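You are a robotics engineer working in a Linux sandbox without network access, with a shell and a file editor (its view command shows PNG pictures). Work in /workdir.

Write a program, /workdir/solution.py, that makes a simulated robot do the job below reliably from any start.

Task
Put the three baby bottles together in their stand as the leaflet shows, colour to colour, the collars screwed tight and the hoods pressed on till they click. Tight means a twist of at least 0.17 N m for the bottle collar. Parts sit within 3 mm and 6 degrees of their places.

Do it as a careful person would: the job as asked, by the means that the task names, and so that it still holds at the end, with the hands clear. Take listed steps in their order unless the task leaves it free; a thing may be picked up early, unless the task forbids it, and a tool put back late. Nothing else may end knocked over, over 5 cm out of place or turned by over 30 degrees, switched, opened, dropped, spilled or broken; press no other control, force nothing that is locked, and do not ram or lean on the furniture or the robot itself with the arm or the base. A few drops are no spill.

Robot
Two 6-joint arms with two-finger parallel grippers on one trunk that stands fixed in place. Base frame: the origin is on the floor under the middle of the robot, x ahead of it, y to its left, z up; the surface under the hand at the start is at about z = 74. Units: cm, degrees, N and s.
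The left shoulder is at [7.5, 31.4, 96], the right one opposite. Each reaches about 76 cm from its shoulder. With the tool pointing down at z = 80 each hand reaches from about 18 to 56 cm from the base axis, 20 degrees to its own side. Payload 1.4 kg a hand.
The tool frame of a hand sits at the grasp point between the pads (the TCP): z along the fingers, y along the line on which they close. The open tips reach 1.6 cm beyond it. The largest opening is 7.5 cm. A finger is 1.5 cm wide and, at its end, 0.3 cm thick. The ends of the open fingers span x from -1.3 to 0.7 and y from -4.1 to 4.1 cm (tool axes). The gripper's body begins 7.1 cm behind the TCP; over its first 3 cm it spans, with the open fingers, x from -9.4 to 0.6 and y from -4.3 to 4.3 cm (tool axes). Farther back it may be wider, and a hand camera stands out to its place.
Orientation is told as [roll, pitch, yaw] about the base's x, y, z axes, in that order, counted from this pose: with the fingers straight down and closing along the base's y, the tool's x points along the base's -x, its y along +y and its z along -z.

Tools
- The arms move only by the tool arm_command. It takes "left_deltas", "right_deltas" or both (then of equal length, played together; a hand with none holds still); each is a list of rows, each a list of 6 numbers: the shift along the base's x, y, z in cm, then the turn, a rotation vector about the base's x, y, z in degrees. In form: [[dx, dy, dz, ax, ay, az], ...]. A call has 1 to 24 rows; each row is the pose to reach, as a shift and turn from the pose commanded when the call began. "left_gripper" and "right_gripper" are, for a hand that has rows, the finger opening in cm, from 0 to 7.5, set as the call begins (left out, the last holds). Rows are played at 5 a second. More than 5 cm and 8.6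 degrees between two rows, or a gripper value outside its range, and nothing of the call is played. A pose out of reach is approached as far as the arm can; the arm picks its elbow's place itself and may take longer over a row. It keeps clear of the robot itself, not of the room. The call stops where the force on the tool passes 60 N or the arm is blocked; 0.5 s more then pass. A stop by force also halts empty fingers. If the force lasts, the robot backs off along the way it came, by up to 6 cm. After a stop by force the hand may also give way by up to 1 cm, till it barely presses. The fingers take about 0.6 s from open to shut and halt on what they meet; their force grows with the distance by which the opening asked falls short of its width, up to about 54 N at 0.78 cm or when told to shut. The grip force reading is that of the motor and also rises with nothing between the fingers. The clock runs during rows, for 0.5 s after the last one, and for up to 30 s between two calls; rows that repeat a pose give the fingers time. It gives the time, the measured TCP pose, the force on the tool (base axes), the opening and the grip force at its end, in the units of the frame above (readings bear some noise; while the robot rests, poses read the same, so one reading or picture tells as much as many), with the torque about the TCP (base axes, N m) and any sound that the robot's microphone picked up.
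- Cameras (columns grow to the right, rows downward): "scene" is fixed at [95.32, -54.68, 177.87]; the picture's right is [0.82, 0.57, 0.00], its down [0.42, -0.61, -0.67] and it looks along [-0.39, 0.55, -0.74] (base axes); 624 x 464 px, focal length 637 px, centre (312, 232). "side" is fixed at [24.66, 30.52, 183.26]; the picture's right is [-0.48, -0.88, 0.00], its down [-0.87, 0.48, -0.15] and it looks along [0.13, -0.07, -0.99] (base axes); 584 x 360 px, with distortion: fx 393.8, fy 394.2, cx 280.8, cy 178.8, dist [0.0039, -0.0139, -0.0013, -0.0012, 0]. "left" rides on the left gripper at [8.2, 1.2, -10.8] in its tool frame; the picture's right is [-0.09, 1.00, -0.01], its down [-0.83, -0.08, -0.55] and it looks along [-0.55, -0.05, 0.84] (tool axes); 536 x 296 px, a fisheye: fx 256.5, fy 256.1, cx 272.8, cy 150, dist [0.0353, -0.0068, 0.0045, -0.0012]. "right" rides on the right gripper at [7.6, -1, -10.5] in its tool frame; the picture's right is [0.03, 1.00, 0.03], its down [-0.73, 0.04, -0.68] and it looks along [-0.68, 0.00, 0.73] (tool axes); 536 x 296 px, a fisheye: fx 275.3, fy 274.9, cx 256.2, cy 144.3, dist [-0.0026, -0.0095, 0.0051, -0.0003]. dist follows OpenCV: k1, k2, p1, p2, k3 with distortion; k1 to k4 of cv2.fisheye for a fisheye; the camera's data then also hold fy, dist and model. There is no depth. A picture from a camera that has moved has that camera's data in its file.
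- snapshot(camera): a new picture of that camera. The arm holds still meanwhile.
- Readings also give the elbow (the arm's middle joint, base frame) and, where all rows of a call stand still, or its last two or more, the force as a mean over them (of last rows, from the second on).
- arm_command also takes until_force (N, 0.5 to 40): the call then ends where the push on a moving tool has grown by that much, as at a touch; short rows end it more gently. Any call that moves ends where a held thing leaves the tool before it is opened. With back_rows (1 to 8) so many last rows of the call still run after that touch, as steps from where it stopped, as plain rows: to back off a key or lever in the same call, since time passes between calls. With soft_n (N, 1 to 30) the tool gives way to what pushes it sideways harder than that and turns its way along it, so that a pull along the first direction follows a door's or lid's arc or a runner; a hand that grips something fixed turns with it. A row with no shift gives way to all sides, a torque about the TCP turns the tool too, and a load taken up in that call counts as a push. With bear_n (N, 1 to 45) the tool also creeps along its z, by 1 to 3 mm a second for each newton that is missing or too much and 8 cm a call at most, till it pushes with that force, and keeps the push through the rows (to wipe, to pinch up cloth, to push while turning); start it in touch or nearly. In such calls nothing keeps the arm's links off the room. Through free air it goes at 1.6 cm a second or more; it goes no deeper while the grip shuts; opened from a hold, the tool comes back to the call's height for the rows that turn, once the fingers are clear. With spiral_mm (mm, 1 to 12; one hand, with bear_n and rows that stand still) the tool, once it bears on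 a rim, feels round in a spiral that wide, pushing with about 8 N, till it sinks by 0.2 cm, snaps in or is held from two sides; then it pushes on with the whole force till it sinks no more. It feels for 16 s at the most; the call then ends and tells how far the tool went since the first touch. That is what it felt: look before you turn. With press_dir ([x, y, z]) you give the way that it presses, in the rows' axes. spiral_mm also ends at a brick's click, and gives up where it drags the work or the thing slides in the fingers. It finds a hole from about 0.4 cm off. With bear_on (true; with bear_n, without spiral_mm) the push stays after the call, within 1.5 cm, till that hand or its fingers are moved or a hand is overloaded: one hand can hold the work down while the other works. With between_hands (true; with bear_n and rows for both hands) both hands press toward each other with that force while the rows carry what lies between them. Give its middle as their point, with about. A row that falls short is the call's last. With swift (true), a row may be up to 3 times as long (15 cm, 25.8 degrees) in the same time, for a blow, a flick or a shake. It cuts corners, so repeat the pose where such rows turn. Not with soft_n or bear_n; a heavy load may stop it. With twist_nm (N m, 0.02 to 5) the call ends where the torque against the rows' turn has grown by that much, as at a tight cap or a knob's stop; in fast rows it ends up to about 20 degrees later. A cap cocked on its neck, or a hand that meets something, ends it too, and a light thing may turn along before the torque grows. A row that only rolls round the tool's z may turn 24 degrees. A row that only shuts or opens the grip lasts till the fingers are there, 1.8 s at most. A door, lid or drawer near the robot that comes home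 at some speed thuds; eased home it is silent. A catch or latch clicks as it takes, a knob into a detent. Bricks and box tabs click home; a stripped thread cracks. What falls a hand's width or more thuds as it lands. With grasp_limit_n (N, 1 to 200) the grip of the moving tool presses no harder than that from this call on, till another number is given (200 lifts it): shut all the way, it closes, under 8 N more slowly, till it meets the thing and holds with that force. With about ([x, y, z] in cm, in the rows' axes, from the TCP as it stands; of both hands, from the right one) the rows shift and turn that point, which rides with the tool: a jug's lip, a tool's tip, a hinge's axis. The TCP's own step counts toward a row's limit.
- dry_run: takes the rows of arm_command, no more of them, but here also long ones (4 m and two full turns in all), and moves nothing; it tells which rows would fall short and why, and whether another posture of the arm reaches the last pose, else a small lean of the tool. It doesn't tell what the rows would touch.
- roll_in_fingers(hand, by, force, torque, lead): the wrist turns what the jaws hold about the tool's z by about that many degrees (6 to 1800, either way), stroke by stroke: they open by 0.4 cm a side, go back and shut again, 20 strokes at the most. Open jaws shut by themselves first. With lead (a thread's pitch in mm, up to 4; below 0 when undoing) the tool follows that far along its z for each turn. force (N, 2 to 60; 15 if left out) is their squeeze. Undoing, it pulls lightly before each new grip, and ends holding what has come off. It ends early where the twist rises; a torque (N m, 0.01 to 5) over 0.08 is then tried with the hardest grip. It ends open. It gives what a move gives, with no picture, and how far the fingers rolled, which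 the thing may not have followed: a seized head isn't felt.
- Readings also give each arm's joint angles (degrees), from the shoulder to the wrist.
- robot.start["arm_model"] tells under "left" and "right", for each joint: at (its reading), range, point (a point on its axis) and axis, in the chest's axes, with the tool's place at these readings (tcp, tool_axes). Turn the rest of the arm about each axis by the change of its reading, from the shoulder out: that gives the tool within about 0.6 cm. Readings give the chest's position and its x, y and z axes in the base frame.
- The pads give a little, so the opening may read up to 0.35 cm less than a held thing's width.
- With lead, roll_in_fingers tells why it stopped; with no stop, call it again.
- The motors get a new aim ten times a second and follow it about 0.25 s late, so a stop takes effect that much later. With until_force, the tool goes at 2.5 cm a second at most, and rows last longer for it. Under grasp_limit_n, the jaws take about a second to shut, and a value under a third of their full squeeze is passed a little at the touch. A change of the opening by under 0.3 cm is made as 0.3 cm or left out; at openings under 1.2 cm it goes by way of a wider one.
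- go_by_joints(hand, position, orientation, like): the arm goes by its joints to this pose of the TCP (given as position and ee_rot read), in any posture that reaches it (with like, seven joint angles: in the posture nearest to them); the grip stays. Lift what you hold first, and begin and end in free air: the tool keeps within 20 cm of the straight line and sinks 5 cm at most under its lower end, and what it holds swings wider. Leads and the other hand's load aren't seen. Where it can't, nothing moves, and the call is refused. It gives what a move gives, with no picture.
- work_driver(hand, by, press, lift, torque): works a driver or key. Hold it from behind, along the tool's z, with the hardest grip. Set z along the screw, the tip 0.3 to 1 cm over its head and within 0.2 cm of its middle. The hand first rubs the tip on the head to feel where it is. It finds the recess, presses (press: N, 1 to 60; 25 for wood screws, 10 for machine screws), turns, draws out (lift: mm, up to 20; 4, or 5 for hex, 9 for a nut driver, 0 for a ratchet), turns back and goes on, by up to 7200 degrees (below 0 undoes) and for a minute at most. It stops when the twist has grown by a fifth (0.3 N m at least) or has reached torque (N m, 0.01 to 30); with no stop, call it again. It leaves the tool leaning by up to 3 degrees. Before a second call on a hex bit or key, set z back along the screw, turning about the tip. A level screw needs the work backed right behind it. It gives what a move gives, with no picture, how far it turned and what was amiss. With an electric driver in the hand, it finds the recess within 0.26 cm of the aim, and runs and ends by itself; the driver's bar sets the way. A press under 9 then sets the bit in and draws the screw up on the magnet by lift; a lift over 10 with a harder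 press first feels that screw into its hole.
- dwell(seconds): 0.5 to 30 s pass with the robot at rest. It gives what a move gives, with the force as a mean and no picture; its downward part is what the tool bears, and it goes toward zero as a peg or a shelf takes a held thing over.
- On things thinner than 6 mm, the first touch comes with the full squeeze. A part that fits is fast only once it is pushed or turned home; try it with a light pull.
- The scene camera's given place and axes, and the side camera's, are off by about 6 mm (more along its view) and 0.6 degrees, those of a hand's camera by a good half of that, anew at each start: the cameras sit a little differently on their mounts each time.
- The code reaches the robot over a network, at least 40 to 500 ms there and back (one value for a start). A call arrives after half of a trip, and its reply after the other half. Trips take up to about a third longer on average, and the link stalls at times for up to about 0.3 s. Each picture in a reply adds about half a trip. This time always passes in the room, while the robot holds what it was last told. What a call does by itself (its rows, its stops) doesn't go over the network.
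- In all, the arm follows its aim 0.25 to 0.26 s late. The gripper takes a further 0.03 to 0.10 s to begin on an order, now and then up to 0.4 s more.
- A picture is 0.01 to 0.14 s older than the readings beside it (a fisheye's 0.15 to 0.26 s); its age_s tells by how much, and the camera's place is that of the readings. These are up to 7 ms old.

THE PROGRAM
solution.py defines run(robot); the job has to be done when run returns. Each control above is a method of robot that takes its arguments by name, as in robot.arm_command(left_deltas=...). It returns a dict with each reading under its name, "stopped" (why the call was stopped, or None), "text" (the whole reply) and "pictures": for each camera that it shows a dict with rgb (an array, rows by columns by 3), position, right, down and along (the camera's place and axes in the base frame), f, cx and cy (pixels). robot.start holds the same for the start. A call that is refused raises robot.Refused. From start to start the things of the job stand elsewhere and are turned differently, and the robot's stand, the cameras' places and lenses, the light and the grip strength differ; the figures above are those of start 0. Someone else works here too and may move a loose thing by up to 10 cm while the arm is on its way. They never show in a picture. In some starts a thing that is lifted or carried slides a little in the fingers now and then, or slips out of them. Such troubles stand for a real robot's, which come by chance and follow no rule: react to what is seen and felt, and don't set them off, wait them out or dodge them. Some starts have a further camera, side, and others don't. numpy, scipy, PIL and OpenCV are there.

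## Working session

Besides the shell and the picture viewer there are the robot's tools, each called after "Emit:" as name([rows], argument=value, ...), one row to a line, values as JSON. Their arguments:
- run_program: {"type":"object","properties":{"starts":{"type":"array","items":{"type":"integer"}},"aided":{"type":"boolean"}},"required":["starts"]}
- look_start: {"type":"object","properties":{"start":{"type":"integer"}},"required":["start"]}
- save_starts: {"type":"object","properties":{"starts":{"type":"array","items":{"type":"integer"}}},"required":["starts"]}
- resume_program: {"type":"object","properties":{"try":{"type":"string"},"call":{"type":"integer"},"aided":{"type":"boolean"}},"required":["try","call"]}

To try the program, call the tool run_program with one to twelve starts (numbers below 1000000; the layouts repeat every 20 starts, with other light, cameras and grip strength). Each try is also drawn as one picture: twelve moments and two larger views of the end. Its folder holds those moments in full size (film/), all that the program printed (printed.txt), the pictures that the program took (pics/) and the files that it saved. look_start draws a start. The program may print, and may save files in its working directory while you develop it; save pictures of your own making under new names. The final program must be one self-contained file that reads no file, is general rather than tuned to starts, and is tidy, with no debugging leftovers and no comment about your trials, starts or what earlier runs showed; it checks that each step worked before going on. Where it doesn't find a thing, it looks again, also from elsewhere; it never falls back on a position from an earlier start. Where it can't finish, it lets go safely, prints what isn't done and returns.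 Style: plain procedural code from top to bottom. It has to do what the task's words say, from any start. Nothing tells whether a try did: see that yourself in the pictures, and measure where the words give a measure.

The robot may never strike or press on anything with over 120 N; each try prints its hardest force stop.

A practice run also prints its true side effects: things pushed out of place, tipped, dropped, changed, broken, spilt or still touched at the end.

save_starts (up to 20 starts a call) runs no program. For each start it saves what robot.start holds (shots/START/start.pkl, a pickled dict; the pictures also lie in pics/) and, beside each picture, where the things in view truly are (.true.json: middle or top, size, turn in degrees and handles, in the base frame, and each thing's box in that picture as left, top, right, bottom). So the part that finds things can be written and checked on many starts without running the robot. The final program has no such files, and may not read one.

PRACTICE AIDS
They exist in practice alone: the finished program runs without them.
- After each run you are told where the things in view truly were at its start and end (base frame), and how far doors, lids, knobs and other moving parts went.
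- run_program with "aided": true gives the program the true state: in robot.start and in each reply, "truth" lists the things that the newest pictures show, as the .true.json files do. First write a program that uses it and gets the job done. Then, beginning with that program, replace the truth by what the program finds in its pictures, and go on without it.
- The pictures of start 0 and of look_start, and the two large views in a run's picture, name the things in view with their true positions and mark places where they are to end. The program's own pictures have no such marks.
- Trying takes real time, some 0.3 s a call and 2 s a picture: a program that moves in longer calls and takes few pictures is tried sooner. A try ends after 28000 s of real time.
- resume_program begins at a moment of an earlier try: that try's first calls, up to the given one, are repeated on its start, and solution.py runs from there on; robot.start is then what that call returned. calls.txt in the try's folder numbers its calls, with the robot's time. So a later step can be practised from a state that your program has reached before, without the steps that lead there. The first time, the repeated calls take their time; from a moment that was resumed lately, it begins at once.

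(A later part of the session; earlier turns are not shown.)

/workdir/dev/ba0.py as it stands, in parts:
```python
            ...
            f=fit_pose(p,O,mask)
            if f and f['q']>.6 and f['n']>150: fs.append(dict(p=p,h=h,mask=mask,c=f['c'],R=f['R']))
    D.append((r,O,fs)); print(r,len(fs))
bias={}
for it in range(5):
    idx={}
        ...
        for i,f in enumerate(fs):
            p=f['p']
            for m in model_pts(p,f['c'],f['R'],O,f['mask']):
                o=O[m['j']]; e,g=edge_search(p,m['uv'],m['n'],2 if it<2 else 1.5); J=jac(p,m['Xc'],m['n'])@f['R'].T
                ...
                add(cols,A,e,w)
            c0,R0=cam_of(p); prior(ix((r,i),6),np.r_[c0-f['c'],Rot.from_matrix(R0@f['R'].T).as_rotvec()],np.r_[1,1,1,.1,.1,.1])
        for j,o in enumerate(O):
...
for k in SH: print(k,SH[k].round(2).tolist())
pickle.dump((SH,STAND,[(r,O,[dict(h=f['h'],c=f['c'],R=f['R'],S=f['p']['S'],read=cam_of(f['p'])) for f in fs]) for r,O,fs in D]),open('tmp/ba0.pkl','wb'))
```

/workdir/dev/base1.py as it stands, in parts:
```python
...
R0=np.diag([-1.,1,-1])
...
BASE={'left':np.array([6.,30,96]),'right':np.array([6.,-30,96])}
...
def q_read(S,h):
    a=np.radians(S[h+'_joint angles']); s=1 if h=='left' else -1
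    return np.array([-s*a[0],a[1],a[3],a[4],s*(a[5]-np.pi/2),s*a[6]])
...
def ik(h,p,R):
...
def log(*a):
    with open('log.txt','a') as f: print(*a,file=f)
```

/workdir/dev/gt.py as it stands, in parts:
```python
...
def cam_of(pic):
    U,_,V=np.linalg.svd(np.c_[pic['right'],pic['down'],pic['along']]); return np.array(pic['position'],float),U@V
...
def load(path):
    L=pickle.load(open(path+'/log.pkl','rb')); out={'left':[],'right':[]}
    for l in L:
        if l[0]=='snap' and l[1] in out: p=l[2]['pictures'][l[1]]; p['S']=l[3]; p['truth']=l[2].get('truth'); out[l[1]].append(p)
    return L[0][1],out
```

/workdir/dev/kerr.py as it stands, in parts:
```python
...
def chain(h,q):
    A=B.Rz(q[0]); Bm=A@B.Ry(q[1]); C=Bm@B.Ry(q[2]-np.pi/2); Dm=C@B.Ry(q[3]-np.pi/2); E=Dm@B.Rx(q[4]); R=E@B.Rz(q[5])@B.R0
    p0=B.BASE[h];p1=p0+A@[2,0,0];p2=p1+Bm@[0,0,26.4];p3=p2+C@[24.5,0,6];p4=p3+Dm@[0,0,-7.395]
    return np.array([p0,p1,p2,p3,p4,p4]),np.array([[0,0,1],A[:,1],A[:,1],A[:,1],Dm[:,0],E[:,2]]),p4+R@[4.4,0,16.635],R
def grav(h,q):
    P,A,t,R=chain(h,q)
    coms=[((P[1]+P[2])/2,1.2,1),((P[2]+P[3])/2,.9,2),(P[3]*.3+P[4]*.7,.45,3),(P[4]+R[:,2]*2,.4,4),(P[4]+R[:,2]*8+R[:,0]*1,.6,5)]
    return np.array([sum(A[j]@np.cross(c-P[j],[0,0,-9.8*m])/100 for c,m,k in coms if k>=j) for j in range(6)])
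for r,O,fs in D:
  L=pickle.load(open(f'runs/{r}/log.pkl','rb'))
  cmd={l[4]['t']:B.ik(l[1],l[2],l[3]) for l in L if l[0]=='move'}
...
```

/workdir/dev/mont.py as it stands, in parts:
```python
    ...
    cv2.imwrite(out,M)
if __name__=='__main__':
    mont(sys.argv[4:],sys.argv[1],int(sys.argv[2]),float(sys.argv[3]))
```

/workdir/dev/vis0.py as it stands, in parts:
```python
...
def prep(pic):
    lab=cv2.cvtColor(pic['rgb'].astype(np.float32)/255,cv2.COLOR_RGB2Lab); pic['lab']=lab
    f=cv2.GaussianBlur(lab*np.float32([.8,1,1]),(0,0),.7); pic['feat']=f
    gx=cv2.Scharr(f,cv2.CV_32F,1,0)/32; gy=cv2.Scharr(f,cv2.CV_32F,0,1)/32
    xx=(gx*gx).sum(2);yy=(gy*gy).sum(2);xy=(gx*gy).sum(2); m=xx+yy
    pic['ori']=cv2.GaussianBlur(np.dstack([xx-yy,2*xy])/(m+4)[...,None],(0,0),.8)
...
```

Emit:
run_program(starts=[3,7,10,17], aided=true)

```text
start 3: the program ran to its end; ended at 153 s after 149 calls; force stops 0; side effects: none; picture: runs/006_start3/film.png
truly, at the start (base frame, cm): bottle stand middle [41.1, 20.5, 76.1], turned -100.0 degrees; vented baby bottle middle [35.4, 60.2, 80.5], turned -128.0 degrees; vent tube middle [46.2, 60.8, 80.8], turned -34.0 degrees; latex teat middle [30.0, 8.3, 76.3], turned -89.0 degrees; vented baby bottle middle [25.5, 32.8, 80.5], turned -102.0 degrees; vent tube middle [44.0, 54.7, 80.8], turned 63.0 degrees; latex teat middle [30.3, 2.3, 76.3], turned -123.0 degrees; vented baby bottle middle [22.1, 50.4, 80.5], turned -98.0 degrees; vent tube middle [41.7, 48.6, 80.8], turned -149.0 degrees; latex teat middle [31.4, -18.3, 76.3], turned -79.0 degrees; bottle collar middle [38.4, -1.4, 75.4], turned -105.0 degrees; bottle hood middle [52.7, -14.2, 76.8], turned -63.0 degrees; bottle collar middle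 [44.3, -19.5, 75.4], turned -65.0 degrees; bottle hood middle [59.4, 4.1, 76.8], turned -85.0 degrees; bottle collar middle [41.2, -8.2, 75.4], turned -90.0 degrees; bottle hood middle [55.5, -4.3, 76.8], turned -77.0 degrees
truly, at the end (base frame, cm): bottle stand middle [41.1, 20.5, 76.1], turned -100.0 degrees; vented baby bottle middle [35.4, 60.2, 80.5], turned -128.0 degrees; vent tube middle [46.2, 60.8, 80.8], turned -34.0 degrees; latex teat middle [30.0, 8.3, 76.3], turned -89.0 degrees; vented baby bottle middle [25.5, 32.8, 80.5], turned -102.0 degrees; vent tube middle [44.0, 54.7, 80.8], turned 63.0 degrees; latex teat middle [30.3, 2.3, 76.3], turned -123.0 degrees; vented baby bottle middle [22.1, 50.4, 80.5], turned -98.0 degrees; vent tube middle [41.7, 48.6, 80.8], turned -149.0 degrees; latex teat middle [31.4, -18.3, 76.3], turned -79.0 degrees; bottle collar middle [38.4, -1.4, 75.4], turned -105.0 degrees; bottle hood middle [52.7, -14.2, 76.8], turned -63.0 degrees; bottle collar middle [44.3, -19.5, 75.4], turned -65.0 degrees; bottle hood middle [59.4, 4.1, 76.8], turned -85.0 degrees; bottle collar middle [41.2, -8.2, 75.4], turned -90.0 degrees; bottle hood middle [55.5, -4.3, 76.8], turned -77.0 degrees

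start 7: the program ran to its end; ended at 156 s after 149 calls; force stops 0; side effects: none; picture: runs/006_start7/film.png
truly, at the start (base frame, cm): bottle stand middle [48.4, 19.2, 75.0], turned -103.0 degrees; vented baby bottle middle [31.3, 35.3, 79.4], turned -99.0 degrees; vent tube middle [54.2, 59.2, 79.8], turned 159.0 degrees; latex teat middle [26.3, 6.2, 75.2], turned -95.0 degrees; vented baby bottle middle [32.1, 46.7, 79.4], turned -99.0 degrees; vent tube middle [49.2, 47.1, 79.8], turned 91.0 degrees; latex teat middle [26.7, -9.3, 75.2], turned -50.0 degrees; vented baby bottle middle [30.0, 61.6, 79.4], turned -43.0 degrees; vent tube middle [51.7, 53.2, 79.8], turned -176.0 degrees; latex teat middle [26.4, -14.8, 75.2], turned -99.0 degrees; bottle collar middle [39.5, -21.2, 74.4], turned -95.0 degrees; bottle hood middle [40.0, -2.7, 75.8], turned -91.0 degrees; bottle collar middle [37.3, 6.3, 74.4], turned -120.0 degrees; bottle hood middle [55.7, -7.4, 75.8], turned -89.0 degrees; bottle collar middle [39.1, -10.6, 74.4], turned -92.0 degrees; bottle hood middle [57.6, 6.1, 75.8], turned -58.0 degrees
truly, at the end (base frame, cm): bottle stand middle [48.4, 19.2, 75.0], turned -103.0 degrees; vented baby bottle middle [31.3, 35.3, 79.4], turned -99.0 degrees; vent tube middle [54.2, 59.2, 79.8], turned 159.0 degrees; latex teat middle [26.3, 6.2, 75.2], turned -95.0 degrees; vented baby bottle middle [32.1, 46.7, 79.4], turned -99.0 degrees; vent tube middle [49.2, 47.1, 79.8], turned 91.0 degrees; latex teat middle [26.7, -9.3, 75.2], turned -50.0 degrees; vented baby bottle middle [30.0, 61.6, 79.4], turned -43.0 degrees; vent tube middle [51.7, 53.2, 79.8], turned -176.0 degrees; latex teat middle [26.4, -14.8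, 75.2], turned -99.0 degrees; bottle collar middle [39.5, -21.2, 74.4], turned -95.0 degrees; bottle hood middle [40.0, -2.7, 75.8], turned -91.0 degrees; bottle collar middle [37.3, 6.3, 74.4], turned -120.0 degrees; bottle hood middle [55.7, -7.4, 75.8], turned -89.0 degrees; bottle collar middle [39.1, -10.6, 74.4], turned -92.0 degrees; bottle hood middle [57.6, 6.1, 75.8], turned -58.0 degrees

start 10: the program ran to its end; ended at 155 s after 149 calls; force stops 0; side effects: none; picture: runs/006_start10/film.png
truly, at the start (base frame, cm): bottle stand middle [39.7, 22.9, 76.0], turned -105.0 degrees; vented baby bottle middle [22.0, 61.9, 80.4], turned -106.0 degrees; vent tube middle [52.2, 62.5, 80.7], turned -152.0 degrees; latex teat middle [27.3, 1.0, 76.2], turned -65.0 degrees; vented baby bottle middle [24.4, 52.3, 80.4], turned -84.0 degrees; vent tube middle [48.7, 57.1, 80.7], turned -162.0 degrees; latex teat middle [28.3, -12.3, 76.2], turned -76.0 degrees; vented baby bottle middle [30.8, 42.2, 80.4], turned -46.0 degrees; vent tube middle [45.1, 51.6, 80.7], turned 166.0 degrees; latex teat middle [38.9, 4.5, 76.2], turned -104.0 degrees; bottle collar middle [43.0, -14.9, 75.3], turned -64.0 degrees; bottle hood middle [50.6, -3.6, 76.7], turned -97.0 degrees; bottle collar middle [41.2, -3.7, 75.3], turned -57.0 degrees; bottle hood middle [34.1, -17.8, 76.7], turned -110.0 degrees; bottle collar middle [28.0, 13.8, 75.3], turned -62.0 degrees; bottle hood middle [58.5, -9.6, 76.7], turned -60.0 degrees
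truly, at the end (base frame, cm): bottle stand middle [39.7, 22.9, 76.0], turned -105.0 degrees; vented baby bottle middle [22.0, 61.9, 80.4], turned -106.0 degrees; vent tube middle [52.2, 62.5, 80.7], turned -152.0 degrees; latex teat middle [27.3, 1.0, 76.2], turned -65.0 degrees; vented baby bottle middle [24.4, 52.3, 80.4], turned -84.0 degrees; vent tube middle [48.7, 57.1, 80.7], turned -162.0 degrees; latex teat middle [28.3, -12.3, 76.2], turned -76.0 degrees; vented baby bottle middle [30.8, 42.2, 80.4], turned -46.0 degrees; vent tube middle [45.1, 51.6, 80.7], turned 166.0 degrees; latex teat middle [38.9, 4.5, 76.2], turned -104.0 degrees; bottle collar middle [43.0, -14.9, 75.3], turned -64.0 degrees; bottle hood middle [50.6, -3.6, 76.7], turned -97.0 degrees; bottle collar middle [41.2, -3.7, 75.3], turned -57.0 degrees; bottle hood middle [34.1, -17.8, 76.7], turned -110.0 degrees; bottle collar middle [28.0, 13.8, 75.3], turned -62.0 degrees; bottle hood middle [58.5, -9.6, 76.7], turned -60.0 degrees

start 17: the program ran to its end; ended at 150 s after 149 calls; force stops 0; side effects: none; picture: runs/006_start17/film.png
truly, at the start (base frame, cm): bottle stand middle [43.9, 12.5, 74.9], turned -116.0 degrees; vented baby bottle middle [31.1, 33.5, 79.3], turned -102.0 degrees; vent tube middle [65.4, 49.6, 79.6], turned 106.0 degrees; latex teat middle [29.7, 4.6, 75.1], turned -115.0 degrees; vented baby bottle middle [35.6, 46.3, 79.3], turned -81.0 degrees; vent tube middle [59.9, 37.8, 79.6], turned 163.0 degrees; latex teat middle [28.1, -10.7, 75.1], turned -67.0 degrees; vented baby bottle middle [51.5, 53.9, 79.3], turned -83.0 degrees; vent tube middle [62.6, 43.7, 79.6], turned -103.0 degrees; latex teat middle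 [26.7, -22.9, 75.1], turned -107.0 degrees; bottle collar middle [37.3, -14.1, 74.2], turned -67.0 degrees; bottle hood middle [55.0, -19.4, 75.6], turned -58.0 degrees; bottle collar middle [33.5, -22.3, 74.2], turned -98.0 degrees; bottle hood middle [47.1, -15.7, 75.6], turned -101.0 degrees; bottle collar middle [38.4, -7.7, 74.2], turned -103.0 degrees; bottle hood middle [51.2, -7.3, 75.6], turned -104.0 degrees
truly, at the end (base frame, cm): bottle stand middle [43.9, 12.5, 74.9], turned -116.0 degrees; vented baby bottle middle [31.1, 33.5, 79.3], turned -102.0 degrees; vent tube middle [65.4, 49.6, 79.6], turned 106.0 degrees; latex teat middle [29.7, 4.6, 75.1], turned -115.0 degrees; vented baby bottle middle [35.6, 46.3, 79.3], turned -81.0 degrees; vent tube middle [59.9, 37.8, 79.6], turned 163.0 degrees; latex teat middle [28.1, -10.7, 75.1], turned -67.0 degrees; vented baby bottle middle [51.5, 53.9, 79.3], turned -83.0 degrees; vent tube middle [62.6, 43.7, 79.6], turned -103.0 degrees; latex teat middle [26.7, -22.9, 75.1], turned -107.0 degrees; bottle collar middle [37.3, -14.1, 74.2], turned -67.0 degrees; bottle hood middle [55.0, -19.4, 75.6], turned -58.0 degrees; bottle collar middle [33.5, -22.3, 74.2], turned -98.0 degrees; bottle hood middle [47.1, -15.7, 75.6], turned -101.0 degrees; bottle collar middle [38.4, -7.7, 74.2], turned -103.0 degrees; bottle hood middle [51.2, -7.3, 75.6], turned -104.0 degrees
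```

```bash
cd /workdir
sed -i "s/^runs=.*/runs=['004_start0','004_start1','004_start5','005_start15','006_start3','006_start7','006_start10','006_start17']/; s/for it in range(5)/for it in range(4)/" dev/ba0.py
python3 - <<'E'
import re
s=open('/workdir/dev/ba0.py').read()
s=s.replace("SH0={k","SH['collar']=np.array([[0,0],[2.27,0],[2.28,1.3],[2.1,1.45],[2.05,2.1],[1.34,2.1],[1.34,2.0]]);STAND['r']=2.59\nSH['teat']=np.array([[0,0],[1.78,0],[1.78,.2],[1.3,.2],[1.33,1.15],[1.19,1.77],[.62,2.53],[.54,3.0],[.56,3.46],[.36,3.8],[0,3.8]])\nSH0={k")
s=s.replace("fs.append(dict(p=p,h=h,mask=mask,c=f['c'],R=f['R']))","fs.append(dict(p=p,h=h,mask=mask,c=f['c'],R=f['R'],H=f['H']))\n            for k in ('lab','ori','feat'): p.pop(k,None)")
s=s.replace("            p=f['p']\n","            p=f['p']; prep(p)\n").replace("            c0,R0=cam_of(p); prior","            for k in ('lab','ori','feat'): p.pop(k,None)\n            c0,R0=cam_of(p); prior")
s=s.replace("dict(h=f['h'],c=f['c']","dict(H=f['H'],h=f['h'],c=f['c']")
open('/workdir/dev/ba0.py','w').write(s)
E
time python3 dev/ba0.py
```

```text
004_start0 46
004_start1 44
004_start5 47
005_start15 18
006_start3 69
006_start7 71
006_start10 72
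006_start17 70
0 {'stand': '0.19', 'bottle': '0.40', 'vent': '0.41', 'teat': '0.29', 'hood': '0.30', 'collar': '0.29'}
1 {'stand': '0.13', 'bottle': '0.31', 'vent': '0.27', 'teat': '0.21', 'hood': '0.16', 'collar': '0.20'}
2 {'stand': '0.13', 'bottle': '0.29', 'vent': '0.25', 'teat': '0.20', 'hood': '0.15', 'collar': '0.18'}
3 {'stand': '0.13', 'bottle': '0.28', 'vent': '0.25', 'teat': '0.19', 'hood': '0.14', 'collar': '0.18'}
{'pitch': 8.503, 'r': 2.593, 'h': 3.314, 'L': 13.524, 'W': 4.51} {('004_start0', 'left'): 0.03, ('004_start0', 'right'): -0.03, ('004_start1', 'left'): 0.02, ('004_start1', 'right'): 0.01, ('004_start5', 'left'): 0.07, ('004_start5', 'right'): 0.03, ('005_start15', 'left'): -0.01, ('005_start15', 'right'): 0.05, ('006_start3', 'left'): 0.03, ('006_start3', 'right'): 0.01, ('006_start7', 'left'): 0.01, ('006_start7', 'right'): 0.03, ('006_start10', 'left'): -0.01, ('006_start10', 'right'): -0.0, ('006_start17', 'left'): 0.09, ('006_start17', 'right'): 0.05}
collar [[0.0, 0.0], [2.25, 0.0], [2.28, 1.09], [2.18, 1.48], [1.99, 2.08], [1.33, 2.05], [1.34, 2.0]]
hood [[0.0, 0.0], [2.31, -0.0], [2.3, 1.2], [2.31, 2.42], [2.24, 3.19], [2.16, 3.77], [1.9, 4.22], [1.68, 4.54], [1.21, 4.71], [0.0, 4.8]]
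teat [[0.0, 0.0], [1.74, 0.0], [1.78, 0.19], [1.28, 0.2], [1.35, 1.25], [1.18, 1.76], [0.57, 2.58], [0.58, 3.02], [0.52, 3.52], [0.32, 3.78], [0.0, 3.8]]
vent [[0.0, 0.0], [1.74, -0.0], [1.73, 0.17], [0.8, 0.15], [0.88, 1.23], [0.67, 1.35], [0.0, 1.35]]
bottle [[0.0, 0.0], [2.26, -0.0], [2.53, 0.46], [2.54, 4.0], [2.57, 8.2], [2.49, 9.02], [2.24, 9.71], [1.86, 10.4], [1.8, 12.2], [0.0, 12.2]]
real	3m54.957s
user	3m55.106s
sys	0m2.047s
```

```bash
cd /workdir; cat > dev/kerr2.py <<'E'
import sys; sys.path.insert(0,'/workdir/dev')
exec(open('dev/kerr.py').read().split('for r,O,fs in D:')[0])
data=[]
for r,O,fs in D:
  L=pickle.load(open(f'runs/{r}/log.pkl','rb'))
  cmd={};hist={}
  for h in ('left','right'):
    prev=None; play=np.zeros(6); pq=B.q_read(L[0][1],h)
    for l in L:
      if l[0]=='move' and l[1]==h:
        t=l[4]['t']; cmd[t]=B.ik(h,l[2],l[3]); q=B.q_read(l[4],h)
        if prev is not None:
            for k in np.linspace(.1,1,10):
                qq=B.ik(h,prev[0]+(l[2]-prev[0])*k,rv(k*Rot.from_matrix(l[3]@prev[1].T).as_rotvec())@prev[1])
                qq=qq+(q-cmd[t])*k+prev[2]*(1-k)
                play=np.clip(play-(qq-pq)/np.radians(.17),-1,1); pq=qq
        hist[t]=play.copy(); prev=(l[2],l[3],q-cmd[t])
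  del L
  for h in ('left','right'):
    F=[f for f in fs if f['h']==h]
    if len(F)<12: continue
    rows=[]
    for f in F:
        q=B.q_read(f['S'],h); P,A,t,R=chain(h,q); c0,Rr=f['read']; dR=f['R']@Rr.T; pt=c0
        y=np.r_[f['c']-c0,Rot.from_matrix(dR).as_rotvec()]
        J=np.vstack([np.cross(A,pt-P).T,A.T])*np.pi/180; Jm=np.block([[R,np.cross(R.T,pt-t).T],[np.zeros((3,3)),R]])
        Jb=np.block([[np.eye(3),np.cross(np.eye(3),pt-B.BASE[h]).T],[np.zeros((3,3)),np.eye(3)]]); u=np.r_[1,1,1,[np.pi/180]*3]
        dq=q-cmd[f['S']['t']]; g=grav(h,q)
        C=np.linalg.inv(f['H'])*2+np.diag([.01**2]*3+[.0003**2]*3); W=np.linalg.cholesky(np.linalg.inv(C)).T
        rows.append(dict(y=y,W=W,off=J,mount=Jm*u,grav=J*g,gsign=J*np.tanh(g/.05),back=J*np.clip(dq/np.radians([.2,.6,.6,.5,.5,.4]),-1,1),dq=J*np.degrees(dq),play=J*hist[f['S']['t']],base=Jb*u,gain=J*(q-np.radians([0,20,90,70,0,0])),q=q,dqv=dq,J=J,t=f['S']['t']))
    data.append((r,h,rows))
PR=dict(off=[2]*6,mount=[.4]*3+[.4,.4,.4],grav=[1]*6,back=[.3]*6,play=[.3]*6,dq=[.5]*6,gsign=[.3]*6,base=[.5]*6,gain=[1]*6)
def fit(rows,names):
    A=np.vstack([r_['W']@np.hstack([r_[n] for n in names]) for r_ in rows]); y=np.concatenate([r_['W']@r_['y'] for r_ in rows]); w=np.ones(len(y))
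    pr=np.concatenate([PR[n] for n in names])
    for _ in range(8):
        H=A.T@(A*w[:,None])+np.diag(1/pr**2); x=np.linalg.solve(H,A.T@(w*y)); e=y-A@x; w=np.repeat(1/(1+(e.reshape(-1,6)**2).mean(1)/4),6)
    return x,e,np.sqrt(np.diag(np.linalg.inv(H)))
b=['base','off','mount']
if __name__=='__main__':
  for names in (b,b+['grav'],b+['grav','back'],b+['grav','dq'],b+['grav','play'],b+['grav','play','dq'],b+['grav','play','gsign'],b+['grav','play','gain'],b+['grav','play','dq','gsign','gain']):
    print('+'.join(names[3:]).ljust(26),np.array([np.median(np.sqrt((fit(rows,names)[1].reshape(-1,6)**2).mean(1))) for r,h,rows in data]))
  names=b+['grav','play']
  X=[fit(rows,names) for r,h,rows in data]
  for k,n in enumerate(names):
    print(n,'sd',X[3][2][6*k:6*k+6])
    for i in range(0,len(X),2): print('   ',X[i][0][6*k:6*k+6],X[i+1][0][6*k:6*k+6])
E
python3 dev/kerr2.py
```

```text
                           [1.75 2.09 1.76 1.82 1.6  2.08 1.94 2.38 2.1  2.26 1.98 2.3  1.45 2.17]
grav                       [1.08 1.81 1.08 1.81 1.16 1.4  1.41 1.94 1.91 1.93 1.84 2.1  1.51 1.59]
grav+back                  [0.67 0.89 0.71 0.99 0.84 0.87 0.91 1.04 0.84 0.87 1.07 1.31 0.99 0.67]
grav+dq                    [0.73 1.09 0.83 1.22 0.93 0.99 0.9  1.17 0.96 0.92 1.25 1.36 1.04 0.98]
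grav+play                  [0.56 1.17 0.54 0.87 0.92 0.91 0.76 0.84 0.7  0.95 0.78 1.07 0.65 0.65]
grav+play+dq               [0.6  0.8  0.56 1.03 0.72 0.87 0.58 0.67 0.69 0.82 0.65 0.76 0.63 0.61]
grav+play+gsign            [0.55 0.86 0.48 1.09 0.7  0.85 0.76 0.71 0.69 0.78 0.77 0.88 0.55 0.5 ]
grav+play+gain             [0.58 1.   0.57 0.86 0.79 0.93 0.73 0.84 0.71 0.82 0.77 1.   0.65 0.69]
grav+play+dq+gsign+gain    [0.49 0.7  0.46 1.06 0.53 0.64 0.5  0.57 0.64 0.65 0.58 0.69 0.53 0.47]
base sd [0.05 0.05 0.1  0.09 0.12 0.49]
    [ 0.02 -0.42 -0.07 -0.09 -0.85 -0.04] [ 0.97 -0.31 -0.25 -0.29 -1.08 -0.03]
    [ 1.2   0.06 -0.36  0.07 -0.88  0.  ] [-1.36 -0.29  0.14 -0.36 -0.62 -0.  ]
    [ 0.8  -0.31 -0.2   0.13 -1.05 -0.01] [-0.46  0.14 -0.08 -0.19 -0.62 -0.02]
    [-0.87 -0.17 -0.26  0.02 -0.74 -0.  ] [ 0.18  0.11 -0.31  0.18 -1.23  0.05]
    [ 1.48 -0.3  -0.48  0.09 -0.8  -0.04] [ 1.08 -0.24 -0.73 -0.02 -1.05 -0.01]
    [ 0.37  0.   -0.32  0.06 -0.49 -0.01] [-1.15 -0.31  0.02 -0.24 -1.34 -0.01]
    [ 0.21  0.   -0.14  0.11 -1.14  0.01] [ 0.73 -0.04 -0.39 -0.09 -0.39 -0.03]
off sd [0.49 0.24 0.2  0.14 0.05 0.39]
    [-0.7  -0.03  0.66 -0.57  2.61 -0.92] [-0.55 -0.31  0.77  1.74  2.17  0.56]
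    [ 0.    0.2   1.11  2.49 -0.59  0.19] [-0.02 -0.64  0.48 -3.55  0.3  -3.93]
    [-0.13  0.4   1.87  1.62  0.2  -2.16] [-0.31 -0.55  0.59 -1.27  0.68  3.2 ]
    [-0.04  0.14 -0.27 -1.79 -0.05 -3.4 ] [ 0.78  0.19  0.2   0.34 -2.67 -1.57]
    [-0.69  0.47  0.63  3.26  2.25 -0.94] [-0.16  0.05  0.06  2.63  1.66  2.45]
    [-0.2   0.44  0.24  1.33  0.25 -1.77] [-0.23  0.29  0.32 -3.3   0.8  -2.98]
    [ 0.19  0.68  1.03 -0.33 -0.88 -2.5 ] [-0.5  -0.41  0.19  1.46  1.6   0.68]
mount sd [0.02 0.04 0.08 0.06 0.06 0.39]
    [-0.22  0.21  0.19  0.13 -0.23  0.02] [ 0.05  0.25 -0.58 -0.04 -0.32 -0.04]
    [ 0.2  -0.07 -0.38  0.07 -0.37 -0.  ] [ 0.22 -0.12 -0.59 -0.13  0.15  0.17]
    [ 0.14  0.55 -0.75  0.18 -0.23  0.04] [-0.13  0.77 -0.52 -0.32 -0.15 -0.19]
    [-0.33  0.13 -0.25 -0.17  0.23  0.13] [-0.08  0.31  0.25  0.07  0.1   0.04]
    [-0.39 -0.12 -0.2  -0.08 -0.11  0.05] [-0.3   0.24 -0.07  0.26 -0.31 -0.12]
    [-0.09  0.15  0.19  0.09 -0.02  0.06] [ 0.07 -0.04 -0.11 -0.07 -0.1   0.12]
    [-0.22 -0.06 -0.23 -0.04 -0.05  0.1 ] [-0.08  0.21 -0.32  0.02  0.05 -0.04]
grav sd [1.   0.01 0.04 0.11 0.33 1.  ]
    [ 0.    0.06 -0.    0.36  1.2   0.01] [ 0.    0.08 -0.01  0.61  0.83 -0.02]
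    [ 0.    0.05 -0.15  0.5   1.09  0.02] [ 0.    0.06  0.03  0.46  0.69 -0.02]
    [ 0.    0.05 -0.36  0.82  1.32  0.01] [ 0.    0.08 -0.08  0.71  0.95 -0.  ]
    [0.   0.05 0.   0.35 0.51 0.14] [ 0.    0.07 -0.04  0.79  1.03 -0.09]
    [ 0.    0.03 -0.1   0.54  0.87  0.01] [ 0.    0.07 -0.03  0.59  0.58  0.01]
    [ 0.    0.01 -0.15  0.71  1.34  0.01] [ 0.    0.04  0.07  0.36  1.18 -0.01]
    [ 0.    0.01 -0.06  0.33  0.4  -0.01] [0.   0.05 0.04 0.4  0.37 0.  ]
play sd [0.01 0.01 0.01 0.01 0.01 0.02]
    [0.14 0.08 0.04 0.02 0.08 0.03] [0.12 0.06 0.03 0.03 0.16 0.04]
    [0.14 0.06 0.03 0.04 0.07 0.04] [0.16 0.02 0.04 0.05 0.11 0.07]
    [0.07 0.04 0.02 0.03 0.07 0.  ] [0.15 0.03 0.02 0.03 0.09 0.07]
    [ 0.14 -0.   -0.    0.01  0.12  0.04] [0.17 0.04 0.01 0.03 0.1  0.08]
    [0.14 0.11 0.06 0.03 0.08 0.05] [0.16 0.1  0.04 0.03 0.12 0.06]
    [0.15 0.01 0.   0.02 0.07 0.05] [0.14 0.04 0.03 0.04 0.11 0.05]
    [0.15 0.03 0.05 0.04 0.09 0.04] [0.16 0.05 0.   0.03 0.08 0.07]
```

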